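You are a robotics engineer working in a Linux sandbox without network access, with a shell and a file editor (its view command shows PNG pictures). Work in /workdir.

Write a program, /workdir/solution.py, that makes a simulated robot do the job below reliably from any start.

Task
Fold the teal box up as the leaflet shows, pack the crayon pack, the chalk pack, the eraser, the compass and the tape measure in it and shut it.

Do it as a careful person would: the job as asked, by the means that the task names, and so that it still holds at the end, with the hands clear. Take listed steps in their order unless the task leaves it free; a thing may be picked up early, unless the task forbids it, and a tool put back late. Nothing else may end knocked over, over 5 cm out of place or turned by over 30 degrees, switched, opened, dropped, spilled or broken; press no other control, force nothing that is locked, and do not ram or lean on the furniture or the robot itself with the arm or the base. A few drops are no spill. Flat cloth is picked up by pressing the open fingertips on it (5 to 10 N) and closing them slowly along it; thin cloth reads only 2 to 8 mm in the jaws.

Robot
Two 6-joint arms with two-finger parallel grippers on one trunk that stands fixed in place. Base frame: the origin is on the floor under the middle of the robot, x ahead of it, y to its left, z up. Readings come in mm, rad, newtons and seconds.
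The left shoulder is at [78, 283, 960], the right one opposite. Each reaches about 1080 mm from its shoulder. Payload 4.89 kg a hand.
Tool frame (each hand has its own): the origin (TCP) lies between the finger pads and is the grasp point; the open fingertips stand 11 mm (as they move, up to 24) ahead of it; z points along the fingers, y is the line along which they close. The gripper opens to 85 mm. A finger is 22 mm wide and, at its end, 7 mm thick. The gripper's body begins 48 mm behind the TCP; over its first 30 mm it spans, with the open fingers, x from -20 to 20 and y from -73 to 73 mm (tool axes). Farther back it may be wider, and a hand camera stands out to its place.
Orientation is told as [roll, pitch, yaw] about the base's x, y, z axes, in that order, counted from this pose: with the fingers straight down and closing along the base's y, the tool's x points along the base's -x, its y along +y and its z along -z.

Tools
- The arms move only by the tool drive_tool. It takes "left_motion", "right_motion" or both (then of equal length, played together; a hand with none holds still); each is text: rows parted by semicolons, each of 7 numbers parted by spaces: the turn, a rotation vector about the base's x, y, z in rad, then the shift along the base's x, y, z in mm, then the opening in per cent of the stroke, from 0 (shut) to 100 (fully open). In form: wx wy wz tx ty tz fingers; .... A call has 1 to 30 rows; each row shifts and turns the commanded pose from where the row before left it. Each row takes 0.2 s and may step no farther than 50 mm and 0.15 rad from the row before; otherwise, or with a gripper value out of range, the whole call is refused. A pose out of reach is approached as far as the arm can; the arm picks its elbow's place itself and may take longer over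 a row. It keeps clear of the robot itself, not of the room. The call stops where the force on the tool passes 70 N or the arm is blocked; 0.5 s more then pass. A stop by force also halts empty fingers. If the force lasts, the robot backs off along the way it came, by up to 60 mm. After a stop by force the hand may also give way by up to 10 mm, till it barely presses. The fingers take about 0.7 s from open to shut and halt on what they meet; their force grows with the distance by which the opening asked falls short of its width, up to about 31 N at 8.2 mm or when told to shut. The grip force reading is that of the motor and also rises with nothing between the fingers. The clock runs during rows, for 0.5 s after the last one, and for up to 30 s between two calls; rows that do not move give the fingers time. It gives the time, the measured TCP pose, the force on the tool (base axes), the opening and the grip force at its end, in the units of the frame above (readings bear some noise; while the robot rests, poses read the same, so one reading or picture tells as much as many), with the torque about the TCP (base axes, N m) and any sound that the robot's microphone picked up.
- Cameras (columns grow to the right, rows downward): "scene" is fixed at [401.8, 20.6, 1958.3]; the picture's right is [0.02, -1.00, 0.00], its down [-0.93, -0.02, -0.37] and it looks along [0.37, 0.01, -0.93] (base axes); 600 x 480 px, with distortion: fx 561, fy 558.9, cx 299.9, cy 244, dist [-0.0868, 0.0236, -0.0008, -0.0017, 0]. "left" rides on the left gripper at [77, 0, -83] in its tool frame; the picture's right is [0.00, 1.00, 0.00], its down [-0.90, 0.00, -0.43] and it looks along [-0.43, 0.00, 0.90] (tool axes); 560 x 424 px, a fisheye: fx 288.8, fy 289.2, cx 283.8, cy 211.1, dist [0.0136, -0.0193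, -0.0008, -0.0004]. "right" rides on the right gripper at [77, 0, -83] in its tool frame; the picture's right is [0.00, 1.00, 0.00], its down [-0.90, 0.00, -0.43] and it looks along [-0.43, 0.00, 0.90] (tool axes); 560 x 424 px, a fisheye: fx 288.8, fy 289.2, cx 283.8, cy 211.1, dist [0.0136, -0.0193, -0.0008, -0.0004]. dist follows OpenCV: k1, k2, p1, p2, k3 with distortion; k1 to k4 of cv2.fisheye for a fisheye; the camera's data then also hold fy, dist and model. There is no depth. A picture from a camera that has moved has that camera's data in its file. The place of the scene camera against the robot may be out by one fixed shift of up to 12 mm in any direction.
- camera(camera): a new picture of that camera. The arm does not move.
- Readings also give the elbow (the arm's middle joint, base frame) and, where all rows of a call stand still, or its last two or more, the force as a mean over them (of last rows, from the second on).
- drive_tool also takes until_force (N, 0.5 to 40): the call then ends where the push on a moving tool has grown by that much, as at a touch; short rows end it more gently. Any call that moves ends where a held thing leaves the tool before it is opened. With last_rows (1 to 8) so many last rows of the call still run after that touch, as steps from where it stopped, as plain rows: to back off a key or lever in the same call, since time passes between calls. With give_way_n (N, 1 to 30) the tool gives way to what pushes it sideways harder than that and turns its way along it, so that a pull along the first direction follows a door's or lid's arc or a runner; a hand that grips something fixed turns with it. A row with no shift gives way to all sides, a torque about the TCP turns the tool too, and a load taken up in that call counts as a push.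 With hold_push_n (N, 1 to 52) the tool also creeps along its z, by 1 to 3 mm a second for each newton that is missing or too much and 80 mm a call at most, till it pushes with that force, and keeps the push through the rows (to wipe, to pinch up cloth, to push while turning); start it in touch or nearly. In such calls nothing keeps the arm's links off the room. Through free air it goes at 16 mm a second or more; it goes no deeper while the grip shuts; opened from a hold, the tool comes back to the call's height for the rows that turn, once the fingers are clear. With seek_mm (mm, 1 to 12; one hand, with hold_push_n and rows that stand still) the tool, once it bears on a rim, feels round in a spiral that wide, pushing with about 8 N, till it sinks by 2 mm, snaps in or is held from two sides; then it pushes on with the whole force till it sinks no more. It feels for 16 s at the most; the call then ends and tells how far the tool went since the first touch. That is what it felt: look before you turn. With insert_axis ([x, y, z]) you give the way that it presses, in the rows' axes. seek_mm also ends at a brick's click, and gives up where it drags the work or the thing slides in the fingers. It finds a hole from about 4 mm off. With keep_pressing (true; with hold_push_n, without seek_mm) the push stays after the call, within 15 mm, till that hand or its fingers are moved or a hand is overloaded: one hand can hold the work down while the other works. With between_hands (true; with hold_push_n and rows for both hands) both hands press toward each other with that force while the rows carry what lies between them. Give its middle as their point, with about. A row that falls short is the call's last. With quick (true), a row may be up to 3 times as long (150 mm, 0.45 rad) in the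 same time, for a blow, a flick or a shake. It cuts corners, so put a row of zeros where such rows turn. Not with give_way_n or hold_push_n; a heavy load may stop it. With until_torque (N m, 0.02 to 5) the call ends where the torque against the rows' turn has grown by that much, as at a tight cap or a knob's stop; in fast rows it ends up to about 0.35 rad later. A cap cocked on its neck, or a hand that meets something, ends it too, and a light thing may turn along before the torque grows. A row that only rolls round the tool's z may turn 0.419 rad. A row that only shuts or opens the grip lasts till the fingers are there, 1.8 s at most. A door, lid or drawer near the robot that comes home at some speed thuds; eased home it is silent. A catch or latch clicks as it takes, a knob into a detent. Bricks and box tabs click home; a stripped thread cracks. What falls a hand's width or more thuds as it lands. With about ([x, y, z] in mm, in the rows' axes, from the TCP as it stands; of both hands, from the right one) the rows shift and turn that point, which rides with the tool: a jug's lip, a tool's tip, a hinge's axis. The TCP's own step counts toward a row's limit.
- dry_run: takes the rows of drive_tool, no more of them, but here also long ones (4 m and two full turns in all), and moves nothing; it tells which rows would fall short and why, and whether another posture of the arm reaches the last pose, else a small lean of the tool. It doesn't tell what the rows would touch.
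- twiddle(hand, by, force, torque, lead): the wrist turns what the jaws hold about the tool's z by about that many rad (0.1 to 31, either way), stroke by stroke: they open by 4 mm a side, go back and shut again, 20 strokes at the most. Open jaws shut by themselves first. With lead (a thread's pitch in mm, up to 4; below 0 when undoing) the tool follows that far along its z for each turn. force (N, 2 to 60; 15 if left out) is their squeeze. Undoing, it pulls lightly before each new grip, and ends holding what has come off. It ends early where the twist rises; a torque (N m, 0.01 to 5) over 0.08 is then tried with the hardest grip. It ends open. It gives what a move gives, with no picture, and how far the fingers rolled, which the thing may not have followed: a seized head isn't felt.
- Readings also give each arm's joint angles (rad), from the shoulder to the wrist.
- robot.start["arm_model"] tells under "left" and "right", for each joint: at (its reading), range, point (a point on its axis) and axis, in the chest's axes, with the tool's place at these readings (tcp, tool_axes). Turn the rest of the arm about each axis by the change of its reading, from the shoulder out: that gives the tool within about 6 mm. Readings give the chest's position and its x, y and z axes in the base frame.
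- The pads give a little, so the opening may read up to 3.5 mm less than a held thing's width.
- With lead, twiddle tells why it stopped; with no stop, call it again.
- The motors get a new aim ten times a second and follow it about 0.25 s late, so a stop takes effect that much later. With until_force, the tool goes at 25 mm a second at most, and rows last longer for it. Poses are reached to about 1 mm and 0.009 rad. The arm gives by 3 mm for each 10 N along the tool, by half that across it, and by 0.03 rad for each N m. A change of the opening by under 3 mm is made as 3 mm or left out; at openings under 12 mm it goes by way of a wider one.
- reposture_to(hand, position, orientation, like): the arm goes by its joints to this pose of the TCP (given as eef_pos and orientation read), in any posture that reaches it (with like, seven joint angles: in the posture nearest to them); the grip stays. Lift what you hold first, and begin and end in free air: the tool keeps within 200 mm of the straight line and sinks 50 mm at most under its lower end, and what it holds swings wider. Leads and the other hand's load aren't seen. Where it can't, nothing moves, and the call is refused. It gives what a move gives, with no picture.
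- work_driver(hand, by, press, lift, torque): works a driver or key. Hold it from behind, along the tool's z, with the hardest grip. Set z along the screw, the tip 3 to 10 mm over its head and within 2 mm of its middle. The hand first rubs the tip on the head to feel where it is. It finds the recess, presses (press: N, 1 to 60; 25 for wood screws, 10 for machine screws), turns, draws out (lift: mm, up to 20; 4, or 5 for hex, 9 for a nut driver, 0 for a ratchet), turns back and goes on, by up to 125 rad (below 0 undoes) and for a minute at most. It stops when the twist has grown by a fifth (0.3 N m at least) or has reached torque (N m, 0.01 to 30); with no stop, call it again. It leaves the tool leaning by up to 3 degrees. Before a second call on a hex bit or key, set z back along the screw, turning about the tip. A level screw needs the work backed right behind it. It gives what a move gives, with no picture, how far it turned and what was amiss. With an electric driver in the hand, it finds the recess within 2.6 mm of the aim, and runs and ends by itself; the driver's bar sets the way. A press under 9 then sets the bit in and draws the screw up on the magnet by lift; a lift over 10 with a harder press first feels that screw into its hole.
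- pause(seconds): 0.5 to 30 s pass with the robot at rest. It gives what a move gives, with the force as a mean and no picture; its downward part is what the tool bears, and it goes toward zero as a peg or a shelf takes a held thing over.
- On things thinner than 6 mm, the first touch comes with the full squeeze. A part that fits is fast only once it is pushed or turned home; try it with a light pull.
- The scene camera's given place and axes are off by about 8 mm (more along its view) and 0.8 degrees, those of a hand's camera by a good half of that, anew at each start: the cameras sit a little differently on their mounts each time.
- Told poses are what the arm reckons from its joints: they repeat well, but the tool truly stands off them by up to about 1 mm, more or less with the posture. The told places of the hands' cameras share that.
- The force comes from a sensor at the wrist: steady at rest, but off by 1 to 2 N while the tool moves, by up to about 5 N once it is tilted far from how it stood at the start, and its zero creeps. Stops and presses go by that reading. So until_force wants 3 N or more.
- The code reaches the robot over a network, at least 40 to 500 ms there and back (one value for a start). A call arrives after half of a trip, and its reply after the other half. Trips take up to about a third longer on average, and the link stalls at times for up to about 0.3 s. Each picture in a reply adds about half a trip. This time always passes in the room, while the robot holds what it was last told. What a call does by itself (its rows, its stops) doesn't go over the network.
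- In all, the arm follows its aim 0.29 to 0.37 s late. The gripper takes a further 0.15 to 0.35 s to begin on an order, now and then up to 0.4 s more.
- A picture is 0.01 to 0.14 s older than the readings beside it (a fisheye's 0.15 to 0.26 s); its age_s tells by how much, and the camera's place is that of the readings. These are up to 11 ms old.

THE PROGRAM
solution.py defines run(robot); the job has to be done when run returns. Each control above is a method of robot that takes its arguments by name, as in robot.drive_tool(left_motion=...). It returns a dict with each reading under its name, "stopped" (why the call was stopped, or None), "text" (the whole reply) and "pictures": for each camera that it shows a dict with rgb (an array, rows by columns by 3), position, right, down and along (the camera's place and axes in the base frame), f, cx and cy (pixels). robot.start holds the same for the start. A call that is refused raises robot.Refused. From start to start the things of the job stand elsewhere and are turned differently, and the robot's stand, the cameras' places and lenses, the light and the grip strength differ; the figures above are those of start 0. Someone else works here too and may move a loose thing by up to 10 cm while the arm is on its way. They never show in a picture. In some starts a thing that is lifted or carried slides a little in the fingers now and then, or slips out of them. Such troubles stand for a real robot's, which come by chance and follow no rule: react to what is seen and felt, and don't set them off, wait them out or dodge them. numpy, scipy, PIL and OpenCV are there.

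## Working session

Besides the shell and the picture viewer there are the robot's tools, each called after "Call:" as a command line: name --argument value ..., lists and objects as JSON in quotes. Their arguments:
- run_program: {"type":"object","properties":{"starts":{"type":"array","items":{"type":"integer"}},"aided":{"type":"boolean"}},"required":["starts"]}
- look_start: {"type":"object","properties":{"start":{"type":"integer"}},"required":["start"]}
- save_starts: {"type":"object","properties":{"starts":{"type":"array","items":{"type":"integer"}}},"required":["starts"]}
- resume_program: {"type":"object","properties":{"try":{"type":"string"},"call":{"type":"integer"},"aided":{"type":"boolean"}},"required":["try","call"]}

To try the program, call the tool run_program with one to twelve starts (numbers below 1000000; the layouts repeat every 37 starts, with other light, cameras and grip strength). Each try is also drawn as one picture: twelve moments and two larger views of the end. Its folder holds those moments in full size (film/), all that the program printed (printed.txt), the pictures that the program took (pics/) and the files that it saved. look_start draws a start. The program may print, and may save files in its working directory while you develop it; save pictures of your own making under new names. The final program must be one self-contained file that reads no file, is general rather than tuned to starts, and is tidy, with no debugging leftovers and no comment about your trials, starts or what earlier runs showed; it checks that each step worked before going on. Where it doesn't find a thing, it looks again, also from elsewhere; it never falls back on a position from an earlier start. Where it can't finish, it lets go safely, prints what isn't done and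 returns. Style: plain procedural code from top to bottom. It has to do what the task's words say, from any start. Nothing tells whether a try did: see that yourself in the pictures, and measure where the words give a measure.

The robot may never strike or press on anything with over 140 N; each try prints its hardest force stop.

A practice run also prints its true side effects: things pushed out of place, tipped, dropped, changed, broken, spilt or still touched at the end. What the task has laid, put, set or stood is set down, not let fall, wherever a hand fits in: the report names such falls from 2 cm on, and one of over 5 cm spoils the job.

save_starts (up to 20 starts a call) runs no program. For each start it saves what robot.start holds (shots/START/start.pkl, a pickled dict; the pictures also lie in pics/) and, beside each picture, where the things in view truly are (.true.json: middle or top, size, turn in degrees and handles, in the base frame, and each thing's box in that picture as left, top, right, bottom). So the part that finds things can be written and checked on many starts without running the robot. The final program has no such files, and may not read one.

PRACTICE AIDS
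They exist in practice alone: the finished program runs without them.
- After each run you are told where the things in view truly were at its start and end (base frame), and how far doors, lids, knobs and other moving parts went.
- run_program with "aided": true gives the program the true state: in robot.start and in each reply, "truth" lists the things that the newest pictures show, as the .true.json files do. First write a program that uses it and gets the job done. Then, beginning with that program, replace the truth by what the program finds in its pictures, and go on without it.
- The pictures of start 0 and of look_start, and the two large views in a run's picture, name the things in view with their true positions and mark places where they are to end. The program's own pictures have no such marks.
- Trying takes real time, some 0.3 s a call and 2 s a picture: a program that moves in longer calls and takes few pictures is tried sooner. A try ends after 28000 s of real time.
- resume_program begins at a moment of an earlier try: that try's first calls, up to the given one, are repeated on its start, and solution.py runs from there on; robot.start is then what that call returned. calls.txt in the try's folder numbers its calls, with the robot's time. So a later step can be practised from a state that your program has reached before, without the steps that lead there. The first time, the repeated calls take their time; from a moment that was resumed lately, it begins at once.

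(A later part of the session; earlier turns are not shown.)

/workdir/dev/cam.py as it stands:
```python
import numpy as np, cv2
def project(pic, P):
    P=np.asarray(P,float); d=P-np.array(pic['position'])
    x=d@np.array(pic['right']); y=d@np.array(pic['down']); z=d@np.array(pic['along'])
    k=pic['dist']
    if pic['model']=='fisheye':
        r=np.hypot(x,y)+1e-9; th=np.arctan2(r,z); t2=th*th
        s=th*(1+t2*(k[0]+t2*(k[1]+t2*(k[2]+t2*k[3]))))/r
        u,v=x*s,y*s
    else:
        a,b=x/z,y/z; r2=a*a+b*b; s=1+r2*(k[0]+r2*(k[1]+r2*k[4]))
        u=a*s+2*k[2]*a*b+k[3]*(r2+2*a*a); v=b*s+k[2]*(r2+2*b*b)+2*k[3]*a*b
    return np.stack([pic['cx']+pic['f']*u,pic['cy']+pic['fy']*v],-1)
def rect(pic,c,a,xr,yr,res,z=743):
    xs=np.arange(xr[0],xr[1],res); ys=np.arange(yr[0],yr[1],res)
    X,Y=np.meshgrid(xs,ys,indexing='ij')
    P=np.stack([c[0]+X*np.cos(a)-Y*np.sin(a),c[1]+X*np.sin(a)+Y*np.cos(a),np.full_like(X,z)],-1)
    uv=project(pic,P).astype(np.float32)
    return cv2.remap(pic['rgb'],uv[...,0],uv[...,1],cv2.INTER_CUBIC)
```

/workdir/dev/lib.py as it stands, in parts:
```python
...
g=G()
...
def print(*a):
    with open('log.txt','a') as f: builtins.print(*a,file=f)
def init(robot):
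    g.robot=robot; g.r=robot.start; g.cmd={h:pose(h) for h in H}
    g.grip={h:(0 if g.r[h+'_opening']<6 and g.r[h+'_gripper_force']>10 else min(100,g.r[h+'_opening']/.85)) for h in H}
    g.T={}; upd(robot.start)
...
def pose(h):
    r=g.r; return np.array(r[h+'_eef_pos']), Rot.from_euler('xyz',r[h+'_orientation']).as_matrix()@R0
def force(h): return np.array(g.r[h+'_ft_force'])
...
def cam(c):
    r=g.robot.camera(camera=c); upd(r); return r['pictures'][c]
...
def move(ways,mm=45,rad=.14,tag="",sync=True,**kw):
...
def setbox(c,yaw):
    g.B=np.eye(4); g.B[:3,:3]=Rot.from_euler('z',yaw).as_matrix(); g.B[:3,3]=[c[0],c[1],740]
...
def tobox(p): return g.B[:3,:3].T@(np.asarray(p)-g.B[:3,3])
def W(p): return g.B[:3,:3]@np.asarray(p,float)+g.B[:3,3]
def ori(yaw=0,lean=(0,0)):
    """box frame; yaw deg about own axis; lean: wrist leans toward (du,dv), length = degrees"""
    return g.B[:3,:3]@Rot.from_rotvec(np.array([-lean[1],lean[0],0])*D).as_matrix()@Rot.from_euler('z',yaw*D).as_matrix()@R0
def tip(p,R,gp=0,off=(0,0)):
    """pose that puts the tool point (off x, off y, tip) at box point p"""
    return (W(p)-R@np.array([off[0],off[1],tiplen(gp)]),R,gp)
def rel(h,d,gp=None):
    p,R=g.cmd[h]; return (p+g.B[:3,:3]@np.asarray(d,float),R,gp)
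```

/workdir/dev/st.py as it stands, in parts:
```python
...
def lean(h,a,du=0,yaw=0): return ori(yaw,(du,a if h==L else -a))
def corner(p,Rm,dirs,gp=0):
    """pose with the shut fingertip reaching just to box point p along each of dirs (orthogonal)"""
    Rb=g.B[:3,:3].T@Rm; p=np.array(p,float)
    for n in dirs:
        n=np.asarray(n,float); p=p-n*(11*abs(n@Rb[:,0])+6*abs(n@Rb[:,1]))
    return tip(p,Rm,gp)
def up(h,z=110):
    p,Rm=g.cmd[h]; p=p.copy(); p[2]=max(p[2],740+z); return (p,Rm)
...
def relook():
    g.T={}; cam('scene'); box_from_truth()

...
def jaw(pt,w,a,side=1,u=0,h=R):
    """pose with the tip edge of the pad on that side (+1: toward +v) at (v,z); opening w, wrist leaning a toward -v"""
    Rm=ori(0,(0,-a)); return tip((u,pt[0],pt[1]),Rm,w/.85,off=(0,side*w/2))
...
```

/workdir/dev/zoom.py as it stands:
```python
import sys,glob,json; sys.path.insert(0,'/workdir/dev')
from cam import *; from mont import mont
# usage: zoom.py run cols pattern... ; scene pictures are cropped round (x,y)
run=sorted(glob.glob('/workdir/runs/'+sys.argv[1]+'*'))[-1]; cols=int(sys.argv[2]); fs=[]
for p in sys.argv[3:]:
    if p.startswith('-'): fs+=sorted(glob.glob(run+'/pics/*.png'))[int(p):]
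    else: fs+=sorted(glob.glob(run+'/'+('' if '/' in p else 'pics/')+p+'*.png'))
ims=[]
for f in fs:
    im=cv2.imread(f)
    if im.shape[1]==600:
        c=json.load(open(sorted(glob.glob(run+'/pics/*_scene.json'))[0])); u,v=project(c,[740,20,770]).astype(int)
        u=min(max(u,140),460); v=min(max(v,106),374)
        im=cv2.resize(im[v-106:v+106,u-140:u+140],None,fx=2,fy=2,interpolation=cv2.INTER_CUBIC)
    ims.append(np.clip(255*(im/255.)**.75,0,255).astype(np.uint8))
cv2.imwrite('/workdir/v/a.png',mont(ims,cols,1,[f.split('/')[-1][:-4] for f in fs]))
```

```bash
cd /workdir && sed -i 's#| cut -c1#| sed -E "s/ e\\[[^]]*\\]| o0.0//g; s/backear/be/g; s/frontear/fe/g; s/ +/ /g; s/box \\[([0-9]+).0, ([0-9-]+).0\\]/@\\1,\\2/" | grep -v "^box" | grep -v "^ *$" | cut -c1#' dev/l; dev/l
```

```text
[69] ear r: p[-71.2 -45.1 50.2] F[ 1.4 -0.5 -0.4] Lbe=-30 Lfe=154 Lside=86 Rbe=-24 Rside=90 @761,-56 0.0
 dwelt Lbe=-30 Lfe=154 Lside=86 Rbe=-24 Rside=90
[76] free r: p[ -70.5 -110.2 99.8] F[ 0.3 -0.4 -0.5] Lbe=-30 Lfe=89 Lside=85 Rbe=-24 Rside=90 @761,-56 0.0
[82] ear r: p[ 72.2 -44.9 50.2] F[-0. -0.8 -0.2] Lbe=-30 Lfe=89 Lside=85 Rfe=153 Rside=84 @761,-56 0.0
 dwelt Lbe=-30 Lfe=89 Lside=85 Rfe=152 Rside=83
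[89] free r: p[ 71. -109.9 100.4] F[ 0.7 0.1 -0.6] Lbe=-30 Lfe=89 Lside=85 Rfe=88 Rside=83 @762,-56 0.0
[96] hold r: p[ 0.2 -27.2 24.3] F[-7.1 -0.8 25.4] Lbe=-30 Lfe=88 Lside=85 Rfe=88 Rside=83 @762,-56 0.0
[104] ear l: p[-68. 45.5 50.9] F[0.9 1.6 1.2] Lbe=147 Lfe=88 Lside=88 Rfe=88 Rside=83 @762,-56 0.0
 dwelt Lbe=148 Lfe=88 Lside=88 Rfe=88 Rside=83
[110] free l: p[-71.2 106.3 100.4] F[-0.2 0.4 -0.6] Lbe=84 Lfe=88 Lside=86 Rfe=88 Rside=83 @762,-56 0.0
[117] ear l: p[68. 45.4 50.3] F[-0.6 1.9 0.4] Lbe=84 Lfe=88 Lside=86 Rbe=145 Rfe=88 Rside=87 @762,-56 0.0
 dwelt Lbe=84 Lfe=88 Lside=86 Rbe=145 Rfe=88 Rside=86
[123] free l: p[ 70.9 106. 100.5] F[-0.5 0.2 -0.1] Lbe=84 Lfe=88 Lside=86 Rbe=82 Rfe=88 Rside=84 @763,-56 0.0
[130] hold l: p[ 1. 59. 24.] F[-8.2 2.9 30.6] Lbe=84 Lside=86 Rbe=82 Rside=84 @763,-56 0.0
[134] nudge r: p[114. -14.3 61. ] F[ 1.9 0.3 -1.2] Lbe=84 Lfe=88 Lside=86 Rbe=82 Rfe=88 Rside=91 @763,-56 0.0
[136] nudged r: p[113.5 -14.4 110. ] F[ 0.9 0.4 -1.3] Lbe=84 Lfe=88 Lside=86 Rbe=82 Rfe=88 Rside=91 @763,-56 0.0
[139] nudge r: p[-114.1 -14.6 61.1] F[ 0.3 0.4 -0.8] Lbe=84 Lfe=88 Lside=89 Rbe=82 Rfe=88 Rside=91 @763,-56 0.0
[141] nudged r: p[-113.9 -14.7 110.2] F[ 1.1 0.6 -1.3] Lbe=84 Lfe=88 Lside=89 Rbe=82 Rfe=88 Rside=91 @763,-56 0.0
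[148] at r: p[ 1. -188. 24.6] F[ 0.2 -19.3 2.3] Lbe=84 Lside=89 Rbe=82 Rfe=88 Rside=91 @764,-54 0.0
[150] crack r: p[ 1.3 -167.4 57.3] F[ 1. -8.3 4.5] innerwall=44 Lbe=84 Lside=89 Rbe=82 Rfe=88 Rside=91 walltop=13 @764,-53 0.0
[152] released r: p[ 0.9 -193.1 25. ] F[ 0.3 -0.2 0.3] innerwall=18 Lbe=84 Lside=89 Rbe=82 Rside=91 walltop=1 @764,-53 0.0
[155] up r: p[ 1.2 -91.4 107.3] F[ 0.4 -2.8 3.6] frontwall=66 innerwall=41 Lbe=84 Lfe=88 Rbe=82 Rfe=88 Rside=90 walltop=13 @764,-53 0.0
[158] turned r: p[ 1.2 -93.1 100.5] F[-0.2 -1.3 0.2] frontwall=77 innerwall=28 Lbe=84 Lfe=89 Rbe=82 Rfe=89 Rside=90 walltop=7 @764,-54 0.0
[159] low r: p[ 0.9 -106.4 90.5] F[ 0.2 -1.1 0.2] frontwall=71 innerwall=26 Lbe=84 Lfe=89 Rbe=82 Rfe=89 Rside=90 walltop=5 @764,-54 0.0
[160] top0 r: p[ 1.1 -87.7 92.6] F[ 0.6 -1.4 -1.1] frontwall=85 innerwall=25 Lbe=84 Lfe=89 Rbe=82 Rfe=89 Rside=90 walltop=5 @764,-54 0.0
[161] top10 r: p[ 0.7 -80. 91.2] F[ 0.8 -2. 3.4] frontwall=90 innerwall=26 Lbe=84 Lfe=90 Rbe=82 Rfe=90 Rside=90 walltop=7 @764,-54 0.0
[162] top20 r: p[ 0.7 -75.6 87.8] F[-2. -4.7 4.4] frontwall=91 innerwall=36 Lbe=84 Lfe=90 Rbe=82 Rfe=90 Rside=90 walltop=14 @764,-54 0.0
[164] top35 r: p[ 0.8 -71.4 84. ] F[-1.3 -5.4 8.5] frontwall=91 innerwall=41 Lbe=84 Lfe=94 Rbe=82 Rfe=93 Rside=90 walltop=26 @765,-54 0.0
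[165] top50 r: p[ 0.8 -68.8 80.7] F[-3.6 -3.1 10.9] frontwall=91 innerwall=40 Lbe=84 Lfe=94 Rbe=82 Rfe=94 Rside=90 walltop=39 @765,-54 0.0
[166] top65 r: p[ 0.9 -67.8 78. ] F[-2.5 -0.4 11.8] frontwall=91 innerwall=38 Lbe=84 Lfe=94 Rbe=82 Rfe=94 Rside=90 walltop=51 @765,-54 0.0
[167] top80 r: p[ 0.8 -67. 73.4] F[-1.6 1.6 11.6] frontwall=90 innerwall=34 Lbe=84 Lfe=90 Rbe=82 Rfe=90 Rside=90 walltop=73 @765,-54 0.0
[168] top90 r: p[ 0.9 -67.2 72.5] F[-2.9 1.3 13.6] frontwall=90 innerwall=30 Lbe=84 Lfe=90 Rbe=82 Rfe=90 Rside=90 walltop=80 @765,-54 0.0
[172] off r: p[ 0.9 -94.8 103.8] F[ 1.7 0.5 -0.6] frontwall=55 innerwall=21 Lbe=84 Lfe=89 Rbe=82 Rfe=88 Rside=90 walltop=47 @765,-54 0.0
```

```bash
cd /workdir && tail -5 runs/025*/calls.txt | tr '\n' ';'; cat >> dev/st.py <<'E'
def say():
    t=g.r['text'].split('chest axes')[-1].split(']]')[-1].strip()
    if t: print('   ',t[:200])
def roll():
    move({R:[jaw((-62,58),0,20),jaw((-56,66),0,10),jaw((-54,67),0,0)]},tag='slid')
    move({R:[jaw((-54,67),w,0) for w in (15,30,45,60,60,60)]},tag='opened')
    move({R:[jaw((-50,66),60,12),jaw((-44,63),56,25)]},tag='tilted')
    for v,z,w,a in ((-39,52,47,25),(-40,42,44,24),(-43,33,40,22),(-48,26,34,18),(-55,21,26,12),(-62,18,18,5)):
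        move({R:[jaw((v,z),w,a)]},tag=f'roll{v},{z}',sync=False); say()
    cam('right'); cam('left')
    p=jaw((-79.7,17),13,0,-1)
    move({R:[p]*2},tag='13'); say()
    p=jaw((-79.7,17),9,0,-1)
    move({R:[(p[0],p[1],0)]*4},tag='pinch'); say()
E
cat > solution.py <<'E'
import sys; sys.path.insert(0,'/workdir/dev')
from st import *
def run(robot):
    init(robot); setbox((764.6,-52.3),.15*D)
    roll()
    move({R:[rel(R,(0,0,0),30)]*4},tag='open'); say()
    move({R:[rel(R,(0,0,0),100)]*4},tag='open'); say()
    move({R:[up(R,150)]},tag='up')
    cam('right'); relook()
E
```

```text
71 166.8 s drive_tool;72 167.9 s drive_tool;73 170.7 s pause;74 172.2 s drive_tool;75 172.5 s camera;
```

Call:
resume_program --try "025_start3" --call 73 --aided true

```text
start 3: the program ran to its end; ended at 202 s after 18 calls; force stops 0; side effects: kit box is still touched; picture: runs/026_start3/film.png
truly, at the start (base frame, mm): teal box middle [812.0, -67.0, 741.0], turned 0.0 degrees; crayon pack middle [844.0, 332.0, 749.0], turned 158.0 degrees; teal box inside top [812.0, -66.0, 743.0], turned 0.0 degrees; chalk pack middle [738.0, 352.0, 750.0], turned -94.0 degrees; eraser middle [911.0, -321.0, 748.0], turned -29.0 degrees; compass middle [814.0, -328.0, 748.0], turned 69.0 degrees; tape measure middle [950.0, -482.0, 749.0], turned -7.0 degrees; teal box left lid wing middle [698.0, 132.0, 741.0], turned to 0.0 degrees (shut 90.0, open 0.0); teal box left back ear middle [687.0, 33.0, 741.0], turned to 0.0 degrees (shut 90.0, open 0.0); teal box left front ear middle [686.0, -169.0, 741.0], turned to -0.0 degrees (shut 90.0, open 0.0); teal box inner wall middle [811.0, -223.0, 741.0], turned to -0.0 degrees (shut 90.0, open 0.0); teal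 box wall top middle [811.0, -196.0, 741.0], turned to -0.0 degrees (shut 90.0, open 0.0); teal box left side middle [686.0, -67.0, 741.0], turned to 0.0 degrees (shut 90.0, open 0.0); teal box front wall middle [811.0, -168.0, 741.0], turned to -0.0 degrees (shut 90.0, open 0.0); teal box lid middle [813.0, 129.0, 741.0], turned to 0.0 degrees (shut 90.0, open 0.0); teal box lid flap middle [813.0, 220.0, 741.0], turned to 0.0 degrees (shut 90.0, open 0.0)
truly, at the end (base frame, mm): teal box middle [765.0, -55.0, 741.0], turned 0.0 degrees; crayon pack middle [844.0, 332.0, 749.0], turned 158.0 degrees; teal box inside top [765.0, -54.0, 743.0], turned 0.0 degrees; chalk pack middle [738.0, 352.0, 750.0], turned -94.0 degrees; eraser middle [911.0, -321.0, 748.0], turned -29.0 degrees; compass middle [814.0, -328.0, 748.0], turned 69.0 degrees; tape measure middle [950.0, -482.0, 749.0], turned -7.0 degrees; teal box back wall middle [764.0, 45.0, 742.0], turned to 0.4 degrees (shut 90.0, open 0.0); teal box right back ear middle [839.0, 22.0, 765.0], turned to 81.8 degrees (shut 90.0, open 0.0); teal box left back ear middle [690.0, 20.0, 765.0], turned to 84.4 degrees (shut 90.0, open 0.0); teal box inner wall middle [765.0, -141.0, 799.0], turned to 38.3 degrees (shut 90.0, open 0.0); teal box wall top middle [765.0, -161.0, 782.0], turned to 55.8 degrees (shut 90.0, open 0.0); teal box right side middle [866.0, -55.0, 766.0], turned to 90.0 degrees (shut 90.0, open 0.0); teal box left side middle [663.0, -56.0, 766.0], turned to 90.0 degrees (shut 90.0, open 0.0); teal box front wall middle [765.0, -147.0, 760.0], turned to 51.3 degrees (shut 90.0, open 0.0); teal box lid middle [764.0, 141.0, 742.0], turned to -0.4 degrees (shut 90.0, open 0.0)
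truly, parts that move: teal box left lid wing turns from 90 (shut) to 0 (open) degrees: 0 at the start, 0 to 0.1 on the way, 0.1 at the end; teal box left back ear turns from 90 (shut) to 0 (open) degrees: 0 at the start, -30.4 to 147.5 on the way, 84.4 at the end; teal box left front ear turns from 90 (shut) to 0 (open) degrees: -0 at the start, -30.4 to 153.9 on the way, 88.6 at the end; teal box inner wall turns from 90 (shut) to 0 (open) degrees: -0 at the start, -0 to 66.9 on the way, 38.3 at the end; teal box wall top turns from 90 (shut) to 0 (open) degrees: -0 at the start, -0 to 96.3 on the way, 55.8 at the end; teal box left side turns from 90 (shut) to 0 (open) degrees: 0 at the start, 0 to 91.5 on the way, 90 at the end; teal box front wall turns from 90 (shut) to 0 (open) degrees: -0 at the start, -0.1 to 90.7 on the way, 51.3 at the end; teal box lid turns from 90 (shut) to 0 (open) degrees: 0 at the start, -0.4 to 0 on the way, -0.4 at the end
```

```bash
cd /workdir && dev/l '[LR]backear=[0-9-]+ ';  python3 dev/zoom.py 026 2 -4
```

```text
[173] slid r: p[ -0.2 -55.1 86.1] F[ 0.4 -1.4 1.3] frontwall=83 innerwall=24 Lfe=89 Rfe=89 Rside=90 walltop=59 @765,-54 0.0
[175] opened r: p[ -0. -83.8 84.9] F[1.1 0.1 1.8] o60.1 frontwall=71 innerwall=26 Lfe=89 Rfe=88 Rside=90 walltop=65 @765,-54 0.0
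[178] tilted r: p[ 0.3 -77.8 67. ] F[2. 0.7 1.1] o56.1 frontwall=76 innerwall=27 Lfe=89 Rfe=89 Rside=90 walltop=67 @765,-54 0.0
[180] roll-39,52 r: p[ 0. -69.9 59.1] F[ 2.3 -1.4 2.4] o48.0 frontwall=83 innerwall=30 Lfe=89 Rfe=89 Rside=90 walltop=72 @765,-54 0.0
[181] roll-40,42 r: p[ 0.2 -69. 51.4] F[ 0.1 -0.2 2.6] o44.3 frontwall=87 innerwall=32 Lfe=89 Rfe=89 Rside=90 walltop=80 @765,-54 0.0
[183] roll-43,33 r: p[ 0.2 -69.3 45.3] F[-0.1 -0.1 1.5] o40.0 frontwall=90 innerwall=35 Lfe=90 Rfe=90 Rside=90 walltop=88 @765,-54 0.0 stopped in row 1 (right hand): the held thing left the tool; the commanded pose is now the
 stopped in row 1 (right hand): the held thing left the tool; the commanded pose is now the measured one
[185] roll-48,26 r: p[ 0.6 -71.3 44.4] F[0.6 0.4 3.9] o33.2 frontwall=88 innerwall=40 Lfe=90 Rfe=90 Rside=90 walltop=95 @765,-54 0.0
[187] roll-55,21 r: p[ 0.6 -72. 42.6] F[-0.9 1.6 1.8] o26.4 frontwall=88 innerwall=52 Lfe=90 Rfe=90 Rside=90 walltop=96 @765,-54 0.0 stopped in row 1 (right hand): the held thing left the tool; the commanded pose is now the
 stopped in row 1 (right hand): the held thing left the tool; the commanded pose is now the measured one
[189] roll-62,18 r: p[ 0.4 -72.2 42.8] F[2. 3. 3.6] o20.5 frontwall=89 innerwall=63 Lfe=90 Rfe=90 Rside=90 walltop=96 @765,-54 0.0
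[191] 13 r: p[ 0.4 -70.8 43.8] F[0.8 7.5 3.9] o20.5 frontwall=89 innerwall=63 Lfe=90 Rfe=90 Rside=90 walltop=96 @765,-54 0.0
[193] pinch r: p[ 0.4 -72. 44. ] F[1.3 9.8 5.7] o20.1 frontwall=89 innerwall=67 Lfe=90 Rfe=90 Rside=90 walltop=93 @765,-55 0.0
[196] open r: p[ 0.4 -71.1 44.9] F[-0.9 2.5 1. ] o25.7 frontwall=88 innerwall=66 Lfe=90 Rfe=90 Rside=90 walltop=87 @765,-55 0.0
[199] open r: p[ -0.2 -72.3 45.2] F[ 0.4 -0.1 0.1] o85.2 frontwall=51 innerwall=38 Lfe=89 Rfe=88 Rside=90 walltop=56 @765,-55 0.0
[201] up r: p[ 0. -76. 147.1] F[ 0.5 -0.1 -0.5] o85.2 frontwall=51 innerwall=38 Lside=90 Rside=90 walltop=56 @765,-55 0.0
```

View /workdir/v/a.png

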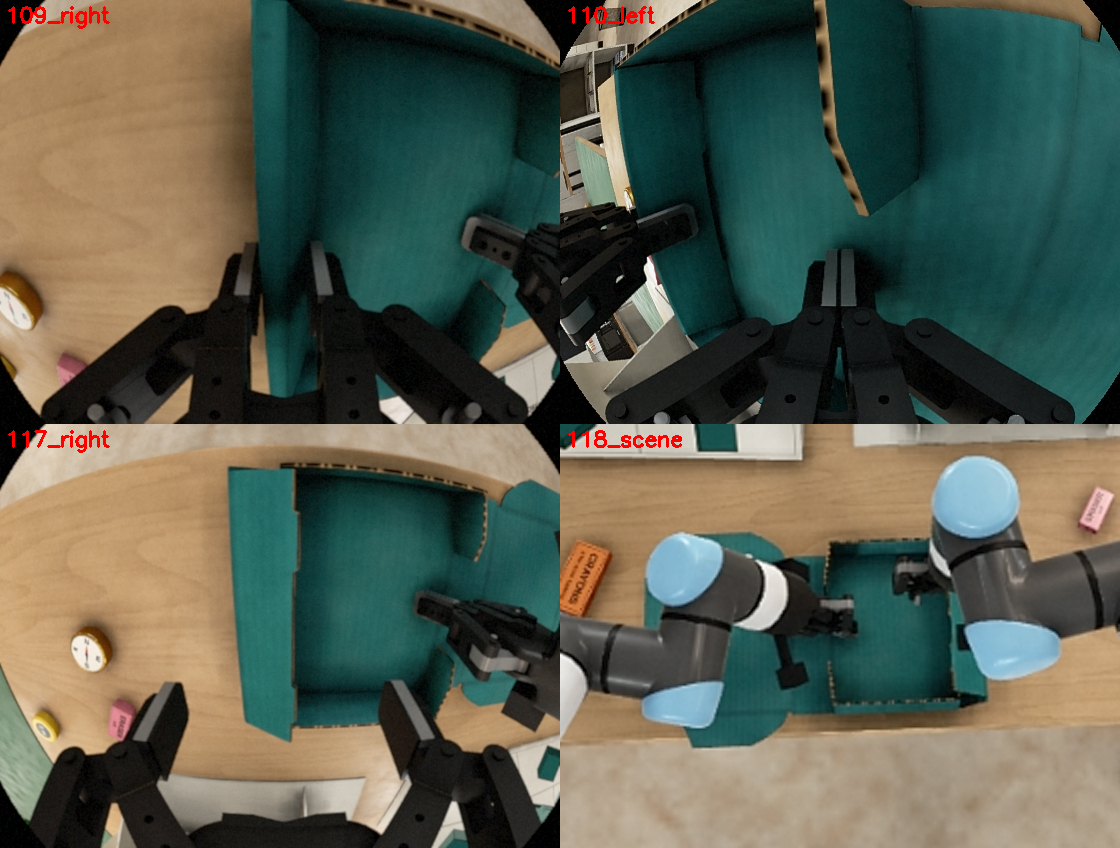

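```bash
cd /workdir && cat > solution.py <<'E'
import sys; sys.path.insert(0,'/workdir/dev')
from st import *
def run(robot):
    init(robot); setbox((764.6,-53),.15*D); g.grip[R]=0
    move({L:[rel(L,(0,0,15))]},tag=None); g.cmd[L]=(pose(L)[0],g.cmd[L][1])
    move({R:[rel(R,(0,0,0),12.5/.85)]*3},tag='loose',sync=False)
    vr=tobox(pose(R)[0])[1]
    Rm=ori(-25,(0,35))
    move({L:[corner((0,45,75),Rm,[-Z]),corner((62,0,75),Rm,[-Z]),corner((62,vr+1,70),Rm,[-Z]),corner((62,vr+1,55),Rm,[-Z])]},tag='over');say()
    cam('right'); cam('left')
    for k in range(6):
        move({L:[rel(L,(0,0,-3.5))]},tag='press',sync=False); say()
    move({R:[rel(R,(0,0,0),0)]*3},tag='tight',sync=False); say()
    move({R:[rel(R,(0,0,0),30)]*4},tag='open');say()
    move({L:[up(L,100),tip((60,50,100),Rm)]},tag='up')
    move({R:[rel(R,(0,0,0),100)]*4},tag='open')
    move({R:[up(R,150)]},tag='up')
    cam('right'); relook()
E
```

```text
(no output)
```

Call:
resume_program --try "021_start3" --call 72 --aided true

```text
start 3: the program ran to its end; ended at 193 s after 18 calls; force stops 0; side effects: none; picture: runs/027_start3/film.png
truly, at the start (base frame, mm): teal box middle [812.0, -67.0, 741.0], turned 0.0 degrees; crayon pack middle [844.0, 332.0, 749.0], turned 158.0 degrees; teal box inside top [812.0, -66.0, 743.0], turned 0.0 degrees; chalk pack middle [738.0, 352.0, 750.0], turned -94.0 degrees; eraser middle [911.0, -321.0, 748.0], turned -29.0 degrees; compass middle [814.0, -328.0, 748.0], turned 69.0 degrees; tape measure middle [950.0, -482.0, 749.0], turned -7.0 degrees; teal box left lid wing middle [698.0, 132.0, 741.0], turned to 0.0 degrees (shut 90.0, open 0.0); teal box left back ear middle [687.0, 33.0, 741.0], turned to 0.0 degrees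 (shut 90.0, open 0.0); teal box left front ear middle [686.0, -169.0, 741.0], turned to -0.0 degrees (shut 90.0, open 0.0); teal box inner wall middle [811.0, -223.0, 741.0], turned to -0.0 degrees (shut 90.0, open 0.0); teal box wall top middle [811.0, -196.0, 741.0], turned to -0.0 degrees (shut 90.0, open 0.0); teal box left side middle [686.0, -67.0, 741.0], turned to 0.0 degrees (shut 90.0, open 0.0); teal box front wall middle [811.0, -168.0, 741.0], turned to -0.0 degrees (shut 90.0, open 0.0); teal box lid middle [813.0, 129.0, 741.0], turned to 0.0 degrees (shut 90.0, open 0.0); teal box lid flap middle [813.0, 220.0, 741.0], turned to 0.0 degrees (shut 90.0, open 0.0)
truly, at the end (base frame, mm): teal box middle [764.0, -60.0, 742.0], turned 0.0 degrees; crayon pack middle [844.0, 332.0, 749.0], turned 158.0 degrees; teal box inside top [764.0, -59.0, 743.0], turned 0.0 degrees; chalk pack middle [738.0, 352.0, 750.0], turned -94.0 degrees; eraser middle [911.0, -321.0, 748.0], turned -29.0 degrees; compass middle [814.0, -328.0, 748.0], turned 69.0 degrees; tape measure middle [950.0, -482.0, 749.0], turned -7.0 degrees; teal box right back ear middle [839.0, 15.0, 766.0], turned to 85.6 degrees (shut 90.0, open 0.0); teal box inner wall middle [764.0, -146.0, 796.0], turned to 71.5 degrees (shut 90.0, open 0.0); teal box wall top middle [764.0, -167.0, 783.0], turned to 30.4 degrees (shut 90.0, open 0.0); teal box right side middle [867.0, -60.0, 766.0], turned to 88.0 degrees (shut 90.0, open 0.0); teal box front wall middle [764.0, -152.0, 761.0], turned to 51.9 degrees (shut 90.0, open 0.0); teal box back wall middle [764.0, 40.0, 742.0], turned to -0.0 degrees (shut 90.0, open 0.0); teal box left back ear middle [689.0, 14.0, 766.0], turned to 86.6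 degrees (shut 90.0, open 0.0); teal box left side middle [662.0, -61.0, 766.0], turned to 88.0 degrees (shut 90.0, open 0.0); teal box lid middle [764.0, 136.0, 742.0], turned to -0.0 degrees (shut 90.0, open 0.0)
truly, parts that move: teal box left lid wing turns from 90 (shut) to 0 (open) degrees: 0 at the start, 0 to 0 on the way, 0 at the end; teal box left back ear turns from 90 (shut) to 0 (open) degrees: 0 at the start, 0 to 86.9 on the way, 86.6 at the end; teal box left front ear turns from 90 (shut) to 0 (open) degrees: -0 at the start, -0 to 90 on the way, 85.8 at the end; teal box inner wall turns from 90 (shut) to 0 (open) degrees: -0 at the start, -0 to 121.9 on the way, 71.5 at the end; teal box wall top turns from 90 (shut) to 0 (open) degrees: -0 at the start, -0 to 58.1 on the way, 30.4 at the end; teal box left side turns from 90 (shut) to 0 (open) degrees: 0 at the start, 0 to 88 on the way, 88 at the end; teal box front wall turns from 90 (shut) to 0 (open) degrees: -0 at the start, -0 to 90.6 on the way, 51.9 at the end; teal box lid turns from 90 (shut) to 0 (open) degrees: 0 at the start, -0.4 to 0.1 on the way, -0 at the end
```

```bash
cd /workdir && dev/l '[LR]backear=[0-9-]+ ';  python3 dev/zoom.py 027 2 -4
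```

```text
[172] loose r: p[ -1.4 -76.8 43.8] F[ 0.7 0.4 -0.1] o12.4 frontwall=90 innerwall=121 Lfe=90 Lside=88 Rside=88 walltop=52 @764,-58 0.0
[175] over l: p[ 63.9 -58.1 84.2] F[3.3 8.7 7.7] frontwall=90 innerwall=121 Lfe=90 Lside=88 Rside=88 walltop=53 @764,-61 0.0
[177] press l: p[ 63.6 -57.6 80.8] F[3. 9.2 8.5] frontwall=90 innerwall=121 Lfe=90 Lside=88 Rside=88 walltop=53 @764,-61 0.0
[178] press l: p[ 64. -58.2 77.8] F[ 3.6 10.1 8. ] frontwall=90 innerwall=121 Lfe=90 Lside=88 Rside=88 walltop=53 @764,-61 0.0
[179] press l: p[ 63.4 -57.5 74.3] F[ 4.1 10.4 8.9] frontwall=90 innerwall=121 Lfe=90 Lside=88 Rside=88 walltop=53 @764,-61 0.0
[180] press l: p[ 64.1 -57.6 70.3] F[ 3.9 10.5 9.1] frontwall=90 innerwall=121 Lfe=90 Lside=88 Rside=88 walltop=53 @764,-61 0.0
[181] press l: p[ 63.7 -57.6 67.6] F[ 3.9 10.8 8.9] frontwall=90 innerwall=121 Lfe=90 Lside=88 Rside=88 walltop=53 @764,-61 0.0
[182] press l: p[ 63.9 -57.5 64. ] F[ 4.3 11.1 9.6] frontwall=90 innerwall=121 Lfe=90 Lside=88 Rside=88 walltop=53 @764,-61 0.0
[184] tight r: p[ -2.4 -81.5 41.4] F[ -2.9 -11.3 0.5] o9.3 backwall=-1 frontwall=91 innerwall=121 Lfe=90 Lside=88 Rside=88 walltop=58 box [764.0, -60.0, 743.0] -1.0 t1
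[186] open r: p[ -2.8 -80.1 41.2] F[-2.4 -9. -4.3] o25.1 frontwall=88 innerwall=109 Lfe=90 Lside=88 Rside=88 walltop=46 @764,-66 -1.0
[188] up l: p[ 59.1 64.1 118.9] F[ 0.3 -0. 0.7] backwall=1 frontwall=88 innerwall=108 Lfe=90 Lside=88 Rside=88 walltop=45 box [764.0, -64.0, 743.0] 0.0 t1
[191] open r: p[ -1.7 -77.2 44.1] F[ 0.8 -0.1 0.3] o84.9 frontwall=52 innerwall=72 Lfe=86 Lside=88 Rside=88 walltop=30 box [764.0, -60.0, 742.0] 0.0
[192] up r: p[ -2.2 -77.6 151.2] F[ 0.4 0.1 -0.5] o84.9 frontwall=52 innerwall=72 Lfe=86 Lside=88 Rside=88 walltop=30 box [764.0, -60.0, 742.0] 0.0
```

```bash
cd /workdir && cat > solution.py <<'E'
import sys; sys.path.insert(0,'/workdir/dev')
from st import *
def run(robot):
    init(robot); setbox((764.6,-53),.15*D); g.grip[R]=0
    p0,R0_=g.cmd[R]; piv=W((0,-75,35))
    def turned(a,dz=0):
        Q=Rot.from_rotvec(g.B[:3,:3]@U*(-a*D)).as_matrix(); return (piv+Q@(p0-piv)+Z*dz,Q@R0_,0)
    for a in (5,10,15,20,25,30):
        move({R:[turned(a,-3)]},tag=f'tilt{a}',sync=False); say()
    cam('right');cam('left')
    move({R:[rel(R,(0,0,0),40)]*4},tag='open');say()
    move({R:[turned(0)[:2]+(100,)]*2},tag='open')
    move({R:[up(R,150)]},tag='up')
    cam('right'); relook()
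E
```

```text
(no output)
```

Call:
resume_program --try "021_start3" --call 72 --aided true

```text
start 3: the program ran to its end; ended at 183 s after 13 calls; force stops 0; side effects: kit box is still touched; picture: runs/028_start3/film.png
truly, at the start (base frame, mm): teal box middle [812.0, -67.0, 741.0], turned 0.0 degrees; crayon pack middle [844.0, 332.0, 749.0], turned 158.0 degrees; teal box inside top [812.0, -66.0, 743.0], turned 0.0 degrees; chalk pack middle [738.0, 352.0, 750.0], turned -94.0 degrees; eraser middle [911.0, -321.0, 748.0], turned -29.0 degrees; compass middle [814.0, -328.0, 748.0], turned 69.0 degrees; tape measure middle [950.0, -482.0, 749.0], turned -7.0 degrees; teal box left lid wing middle [698.0, 132.0, 741.0], turned to 0.0 degrees (shut 90.0, open 0.0); teal box left back ear middle [687.0, 33.0, 741.0], turned to 0.0 degrees (shut 90.0, open 0.0); teal box left front ear middle [686.0, -169.0, 741.0], turned to -0.0 degrees (shut 90.0, open 0.0); teal box inner wall middle [811.0, -223.0, 741.0], turned to -0.0 degrees (shut 90.0, open 0.0); teal box wall top middle [811.0, -196.0, 741.0], turned to -0.0 degrees (shut 90.0, open 0.0); teal box left side middle [686.0, -67.0, 741.0], turned to 0.0 degrees (shut 90.0, open 0.0); teal box front wall middle [811.0, -168.0, 741.0], turned to -0.0 degrees (shut 90.0, open 0.0); teal box lid middle [813.0, 129.0, 741.0], turned to 0.0 degrees (shut 90.0, open 0.0); teal box lid flap middle [813.0, 220.0, 741.0], turned to 0.0 degrees (shut 90.0, open 0.0)
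truly, at the end (base frame, mm): teal box middle [765.0, -55.0, 741.0], turned 0.0 degrees; crayon pack middle [844.0, 332.0, 749.0], turned 158.0 degrees; teal box inside top [765.0, -54.0, 743.0], turned 0.0 degrees; chalk pack middle [738.0, 352.0, 750.0], turned -94.0 degrees; eraser middle [911.0, -321.0, 748.0], turned -29.0 degrees; compass middle [814.0, -328.0, 748.0], turned 69.0 degrees; tape measure middle [950.0, -482.0, 749.0], turned -7.0 degrees; teal box back wall middle [765.0, 45.0, 742.0], turned to 0.4 degrees (shut 90.0, open 0.0); teal box left back ear middle [689.0, 19.0, 766.0], turned to 86.9 degrees (shut 90.0, open 0.0); teal box right back ear middle [840.0, 20.0, 766.0], turned to 85.9 degrees (shut 90.0, open 0.0); teal box inner wall middle [765.0, -141.0, 795.0], turned to 71.3 degrees (shut 90.0, open 0.0); teal box wall top middle [765.0, -162.0, 783.0], turned to 33.2 degrees (shut 90.0, open 0.0); teal box left side middle [663.0, -56.0, 766.0], turned to 87.9 degrees (shut 90.0, open 0.0); teal box right side middle [867.0, -55.0, 766.0], turned to 87.9 degrees (shut 90.0, open 0.0); teal box front wall middle [765.0, -147.0, 761.0], turned to 51.8 degrees (shut 90.0, open 0.0); teal box lid middle [764.0, 141.0, 742.0], turned to -0.4 degrees (shut 90.0, open 0.0)
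truly, parts that move: teal box left lid wing turns from 90 (shut) to 0 (open) degrees: 0 at the start, 0 to 0 on the way, 0 at the end; teal box left back ear turns from 90 (shut) to 0 (open) degrees: 0 at the start, 0 to 86.9 on the way, 86.9 at the end; teal box left front ear turns from 90 (shut) to 0 (open) degrees: -0 at the start, -0 to 90 on the way, 85.7 at the end; teal box inner wall turns from 90 (shut) to 0 (open) degrees: -0 at the start, -0 to 121.9 on the way, 71.3 at the end; teal box wall top turns from 90 (shut) to 0 (open) degrees: -0 at the start, -0 to 60.6 on the way, 33.2 at the end; teal box left side turns from 90 (shut) to 0 (open) degrees: 0 at the start, 0 to 88 on the way, 87.9 at the end; teal box front wall turns from 90 (shut) to 0 (open) degrees: -0 at the start, -0 to 90.6 on the way, 51.8 at the end; teal box lid turns from 90 (shut) to 0 (open) degrees: 0 at the start, -0.4 to 0 on the way, -0.4 at the end
```

```bash
cd /workdir && dev/l '[LR]backear=[0-9-]+ ';  python3 dev/zoom.py 028 2 -4
```

```text
[170] tilt5 r: p[ -1.2 -74.8 43.2] F[-0.1 2.4 3.7] o9.9 frontwall=91 innerwall=120 Lfe=90 Lside=88 Rside=88 walltop=59 @765,-55 0.0
[171] tilt10 r: p[ -1.2 -74. 43.4] F[-1. 1.3 4.2] o12.4 backwall=1 frontwall=90 innerwall=120 Lfe=90 Lside=88 Rside=88 walltop=60 box [765.0, -55.0, 742.0] 0.0
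[172] tilt15 r: p[ -1.3 -73.2 44. ] F[-1.1 1.3 4.6] o14.9 backwall=1 frontwall=90 innerwall=119 Lfe=90 Lside=88 Rside=88 walltop=60 box [765.0, -55.0, 742.0] 0.0
[173] tilt20 r: p[ -0.9 -72.4 43.9] F[-1.3 1.8 4.7] o17.1 backwall=1 frontwall=90 innerwall=119 Lfe=90 Lside=88 Rside=88 walltop=61 @765,-55 0.0
[174] tilt25 r: p[ -1. -71.5 44.3] F[-2.7 2.2 7. ] o19.2 backwall=1 frontwall=90 innerwall=119 Lfe=90 Lside=88 Rside=88 walltop=61 @765,-55 0.0
[175] tilt30 r: p[ -0.8 -70.4 44.9] F[-3. 3.1 9.5] o21.7 backwall=1 frontwall=90 innerwall=119 Lfe=90 Lside=88 Rside=88 walltop=61 @765,-55 0.0
[179] open r: p[ 0. -69.7 45.9] F[0.5 1.2 3.3] o34.4 frontwall=90 innerwall=114 Lfe=90 Lside=88 Rside=88 walltop=53 @765,-55 0.0 right hand out of reach, approached as far as the arm can: row 1 (row 1: the arm can't tak
[180] open r: p[ -2.6 -78.7 37.4] F[ 0.2 0.1 -0.1] o85.2 frontwall=52 innerwall=71 Lfe=86 Lside=88 Rside=88 walltop=33 @765,-55 0.0
[182] up r: p[ -3.3 -78.8 150. ] F[ 0.4 -0.1 0.1] o85.2 frontwall=52 innerwall=71 Lfe=86 Lside=88 Rside=88 walltop=33 @765,-55 0.0
```

```bash
cd /workdir && cat > solution.py <<'E'
import sys; sys.path.insert(0,'/workdir/dev')
from st import *
def run(robot):
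    init(robot); setbox((764.6,-52.3),.15*D); g.grip[R]=0
    Rr=lean(R,35); Rl=lean(L,42)
    p=pose(R)[0]+g.cmd[R][1][:,2]*24.5; tp=tobox(p); print(tp)
    move({R:[tip(tp+np.array([0,-2,-4]),Rr)]},tag='lean',sync=False)
    move({L:[rel(L,(0,0,15))]},tag=None); g.cmd[L]=(pose(L)[0],g.cmd[L][1])
    def at(f,pre=2,dz=0,r=33):
        f=f*D; n=np.array([0,np.cos(f),-np.sin(f)])
        return corner(np.array([0,-71.4+r*np.sin(f),50+r*np.cos(f)+dz])+n*(pre-1.5),Rl,[n])
    move({L:[tip((0,20,55),Rl),tip((0,-25,60),Rl),at(105,-3,r=37)]},tag='over')
    cam('left')
    for f in (118,130): move({L:[at(f,r=35)]},tag=f'f{f}',sync=False)
    move({R:[tip((0,-70,58),Rr),tip((0,-82,55),Rr)]},tag='shift')
    move({R:[tip(np.array((0,-79.3,50.6))+5*np.array([0,np.sin(35*D),-np.cos(35*D)]),Rr)]},tag='back',sync=False)
    for f,pre,dz in ((145,2,0),(155,2,1),(163,3,3),(171,4,5),(178,6,6),(180,9,5),(180,9,0),(180,9,-4),(180,9,-8)):
        move({L:[at(f,pre,dz)]},tag=f'f{f},{pre},{dz}',sync=False); say(); print('     R',force(R))
    cam('right');cam('left')
    move({L:[at(180,0,0),at(150,-5),tip((0,0,80),Rl)]},tag='off');say()
    move({R:[up(R,150)]},tag='up')
    cam('right'); relook()
E
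```

```text
(no output)
```

Call:
resume_program --try "025_start3" --call 73 --aided true

```text
start 3: the program ran to its end; ended at 196 s after 23 calls; force stops 0; side effects: none; picture: runs/029_start3/film.png
truly, at the start (base frame, mm): teal box middle [812.0, -67.0, 741.0], turned 0.0 degrees; crayon pack middle [844.0, 332.0, 749.0], turned 158.0 degrees; teal box inside top [812.0, -66.0, 743.0], turned 0.0 degrees; chalk pack middle [738.0, 352.0, 750.0], turned -94.0 degrees; eraser middle [911.0, -321.0, 748.0], turned -29.0 degrees; compass middle [814.0, -328.0, 748.0], turned 69.0 degrees; tape measure middle [950.0, -482.0, 749.0], turned -7.0 degrees; teal box left lid wing middle [698.0, 132.0, 741.0], turned to 0.0 degrees (shut 90.0, open 0.0); teal box left back ear middle [687.0, 33.0, 741.0], turned to 0.0 degrees (shut 90.0, open 0.0); teal box left front ear middle [686.0, -169.0, 741.0], turned to -0.0 degrees (shut 90.0, open 0.0); teal box inner wall middle [811.0, -223.0, 741.0], turned to -0.0 degrees (shut 90.0, open 0.0); teal box wall top middle [811.0, -196.0, 741.0], turned to -0.0 degrees (shut 90.0, open 0.0); teal box left side middle [686.0, -67.0, 741.0], turned to 0.0 degrees (shut 90.0, open 0.0); teal box front wall middle [811.0, -168.0, 741.0], turned to -0.0 degrees (shut 90.0, open 0.0); teal box lid middle [813.0, 129.0, 741.0], turned to 0.0 degrees (shut 90.0, open 0.0); teal box lid flap middle [813.0, 220.0, 741.0], turned to 0.0 degrees (shut 90.0, open 0.0)
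truly, at the end (base frame, mm): teal box middle [765.0, -87.0, 742.0], turned 1.0 degrees; crayon pack middle [844.0, 332.0, 749.0], turned 158.0 degrees; teal box inside top [765.0, -86.0, 743.0], turned 1.0 degrees; chalk pack middle [738.0, 352.0, 750.0], turned -94.0 degrees; eraser middle [911.0, -321.0, 748.0], turned -29.0 degrees; compass middle [814.0, -328.0, 748.0], turned 69.0 degrees; tape measure middle [950.0, -482.0, 749.0], turned -7.0 degrees; teal box inner wall middle [766.0, -176.0, 803.0], turned to 24.8 degrees (shut 90.0, open 0.0); teal box left back ear middle [690.0, -12.0, 765.0], turned to 84.2 degrees (shut 90.0, open 0.0); teal box right back ear middle [839.0, -9.0, 765.0], turned to 81.6 degrees (shut 90.0, open 0.0); teal box back wall middle [764.0, 13.0, 741.0], turned to -0.0 degrees (shut 90.0, open 0.0); teal box wall top middle [766.0, -193.0, 782.0], turned to 55.7 degrees (shut 90.0, open 0.0); teal box front wall middle [766.0, -179.0, 760.0], turned to 51.2 degrees (shut 90.0, open 0.0); teal box left side middle [664.0, -88.0, 766.0], turned to 90.3 degrees (shut 90.0, open 0.0); teal box right side middle [866.0, -86.0, 766.0], turned to 90.6 degrees (shut 90.0, open 0.0); teal box left front ear middle [694.0, -162.0, 765.0], turned to 88.6 degrees (shut 90.0, open 0.0)
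truly, parts that move: teal box left lid wing turns from 90 (shut) to 0 (open) degrees: 0 at the start, 0 to 0 on the way, 0 at the end; teal box left back ear turns from 90 (shut) to 0 (open) degrees: 0 at the start, 0 to 84.4 on the way, 84.2 at the end; teal box left front ear turns from 90 (shut) to 0 (open) degrees: -0 at the start, -0 to 90 on the way, 88.6 at the end; teal box inner wall turns from 90 (shut) to 0 (open) degrees: -0 at the start, -0 to 48.5 on the way, 24.8 at the end; teal box wall top turns from 90 (shut) to 0 (open) degrees: -0 at the start, -0 to 96.9 on the way, 55.7 at the end; teal box left side turns from 90 (shut) to 0 (open) degrees: 0 at the start, 0 to 90.3 on the way, 90.3 at the end; teal box front wall turns from 90 (shut) to 0 (open) degrees: -0 at the start, -0 to 89.5 on the way, 51.2 at the end; teal box lid turns from 90 (shut) to 0 (open) degrees: 0 at the start, 0 to 0 on the way, 0 at the end
```

```bash
cd /workdir && dev/l '[LR]backear=[0-9-]+ ';  python3 dev/zoom.py 029 2 -4
```

```text
[ -0.1 -58.7 49.9]
[172] lean r: p[ -0.1 -74.6 71.4] F[-7. 2.7 23.5] frontwall=87 innerwall=20 Lfe=89 Rfe=89 Rside=90 walltop=95 @765,-54 0.0
[175] over l: p[ -1.4 -18.6 64.2] F[0.8 1.1 1.4] frontwall=87 innerwall=20 Lfe=90 Lside=90 Rfe=89 Rside=90 walltop=96 box [765.0, -54.0, 742.0] 0.0
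[177] f118 l: p[ -0.6 -24.2 51.7] F[0.3 2.3 2.4] frontwall=88 innerwall=24 Lfe=90 Lside=90 Rside=90 walltop=97 box [765.0, -54.0, 742.0] 0.0
[178] f130 l: p[ -0.8 -28.2 45.4] F[-0.6 3.4 4.1] backwall=-1 frontwall=88 innerwall=34 Lfe=90 Lside=90 Rside=90 walltop=97 box [765.0, -54.0, 742.0] 0.0
[179] shift r: p[ 0.7 -96.8 72.2] F[1.8 1.2 6.5] frontwall=80 innerwall=22 Lfe=89 Lside=90 Rside=90 walltop=88 box [765.0, -69.0, 742.0] 1.0
[180] back r: p[ 0.8 -93. 71.7] F[-2.6 -2.4 22.9] frontwall=84 innerwall=20 Lfe=89 Lside=90 Rside=91 walltop=91 @765,-69 1.0
[181] f145,2,0 l: p[ -0.3 -31.7 40. ] F[-1.4 11.8 0.7] backwall=-1 frontwall=85 innerwall=29 Lfe=89 Lside=90 Rside=91 walltop=89 box [765.0, -70.0, 744.0] 1.0 t2
 R [-5.3 -5.5 24.6]
[182] f155,2,1 l: p[ 0. -34. 37.8] F[ 1.3 16. -0.1] backwall=-1 frontwall=85 innerwall=35 Lfe=89 Lside=90 Rside=91 walltop=88 box [765.0, -70.0, 746.0] 1.0 t3
 R [-4.5 -8.8 24.2]
[183] f163,3,3 l: p[ 0.6 -37. 35.9] F[ 1.5 19.9 -3.1] backwall=-1 frontwall=86 innerwall=39 Lfe=89 Lside=90 Rside=91 walltop=87 box [766.0, -71.0, 748.0] 1.0 t5
 R [ -3.5 -13. 24.1]
[184] f171,4,5 l: p[ 0.4 -45.4 37.1] F[ 1.2 11.2 -1.9] backwall=-3 frontwall=83 innerwall=33 Lfe=89 Lside=90 Rside=91 walltop=85 box [766.0, -75.0, 750.0] 1.0 t7
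 R [ 1.2 -5.3 19.2]
[186] f178,6,6 l: p[ 0.5 -50.5 37.8] F[ 1.2 10.8 -1.5] backwall=-3 frontwall=83 innerwall=40 Lfe=89 Lside=90 Rside=91 walltop=82 box [766.0, -77.0, 759.0] 1.0 t13
 R [ 1.5 -4.9 16. ]
[187] f180,9,5 l: p[ 0.5 -54.1 37.3] F[-0.3 13.2 1.5] backwall=-3 frontwall=84 innerwall=45 Lfe=89 Lside=90 Rside=91 walltop=81 box [766.0, -79.0, 763.0] 1.0 t16
 R [ 2. -4.2 13.2]
[188] f180,9,0 l: p[ 0.2 -54.1 35.6] F[-0.5 12.4 6.1] backwall=-3 frontwall=84 innerwall=46 Lfe=89 Lside=90 Rside=91 walltop=80 box [766.0, -79.0, 761.0] 1.0 t15
 R [ 2.8 -2.1 11.6]
[189] f180,9,-4 l: p[ 0.6 -54.3 34.1] F[-3.9 13.5 9.9] backwall=-3 frontwall=84 innerwall=48 Lfe=89 Lside=90 Rside=91 walltop=79 box [766.0, -79.0, 759.0] 1.0 t13
 R [ 3.7 -1. 10.1]
[190] f180,9,-8 l: p[ -1. -58.9 24.9] F[0.6 2.2 0.6] frontwall=83 innerwall=47 Lfe=89 Lside=90 Rside=91 walltop=78 @766,-87 1.0
 R [2.7 1.1 6.3]
[194] off l: p[-0.9 14.8 96.8] F[0.4 0.8 1. ] frontwall=83 innerwall=45 Lfe=89 Lside=90 Rside=91 walltop=80 @766,-87 1.0
[195] up r: p[ 0.8 -91.5 143. ] F[ 1.3 0.4 -1.5] frontwall=51 innerwall=25 Lfe=89 Lside=90 Rside=91 walltop=56 box [765.0, -87.0, 742.0] 1.0
```

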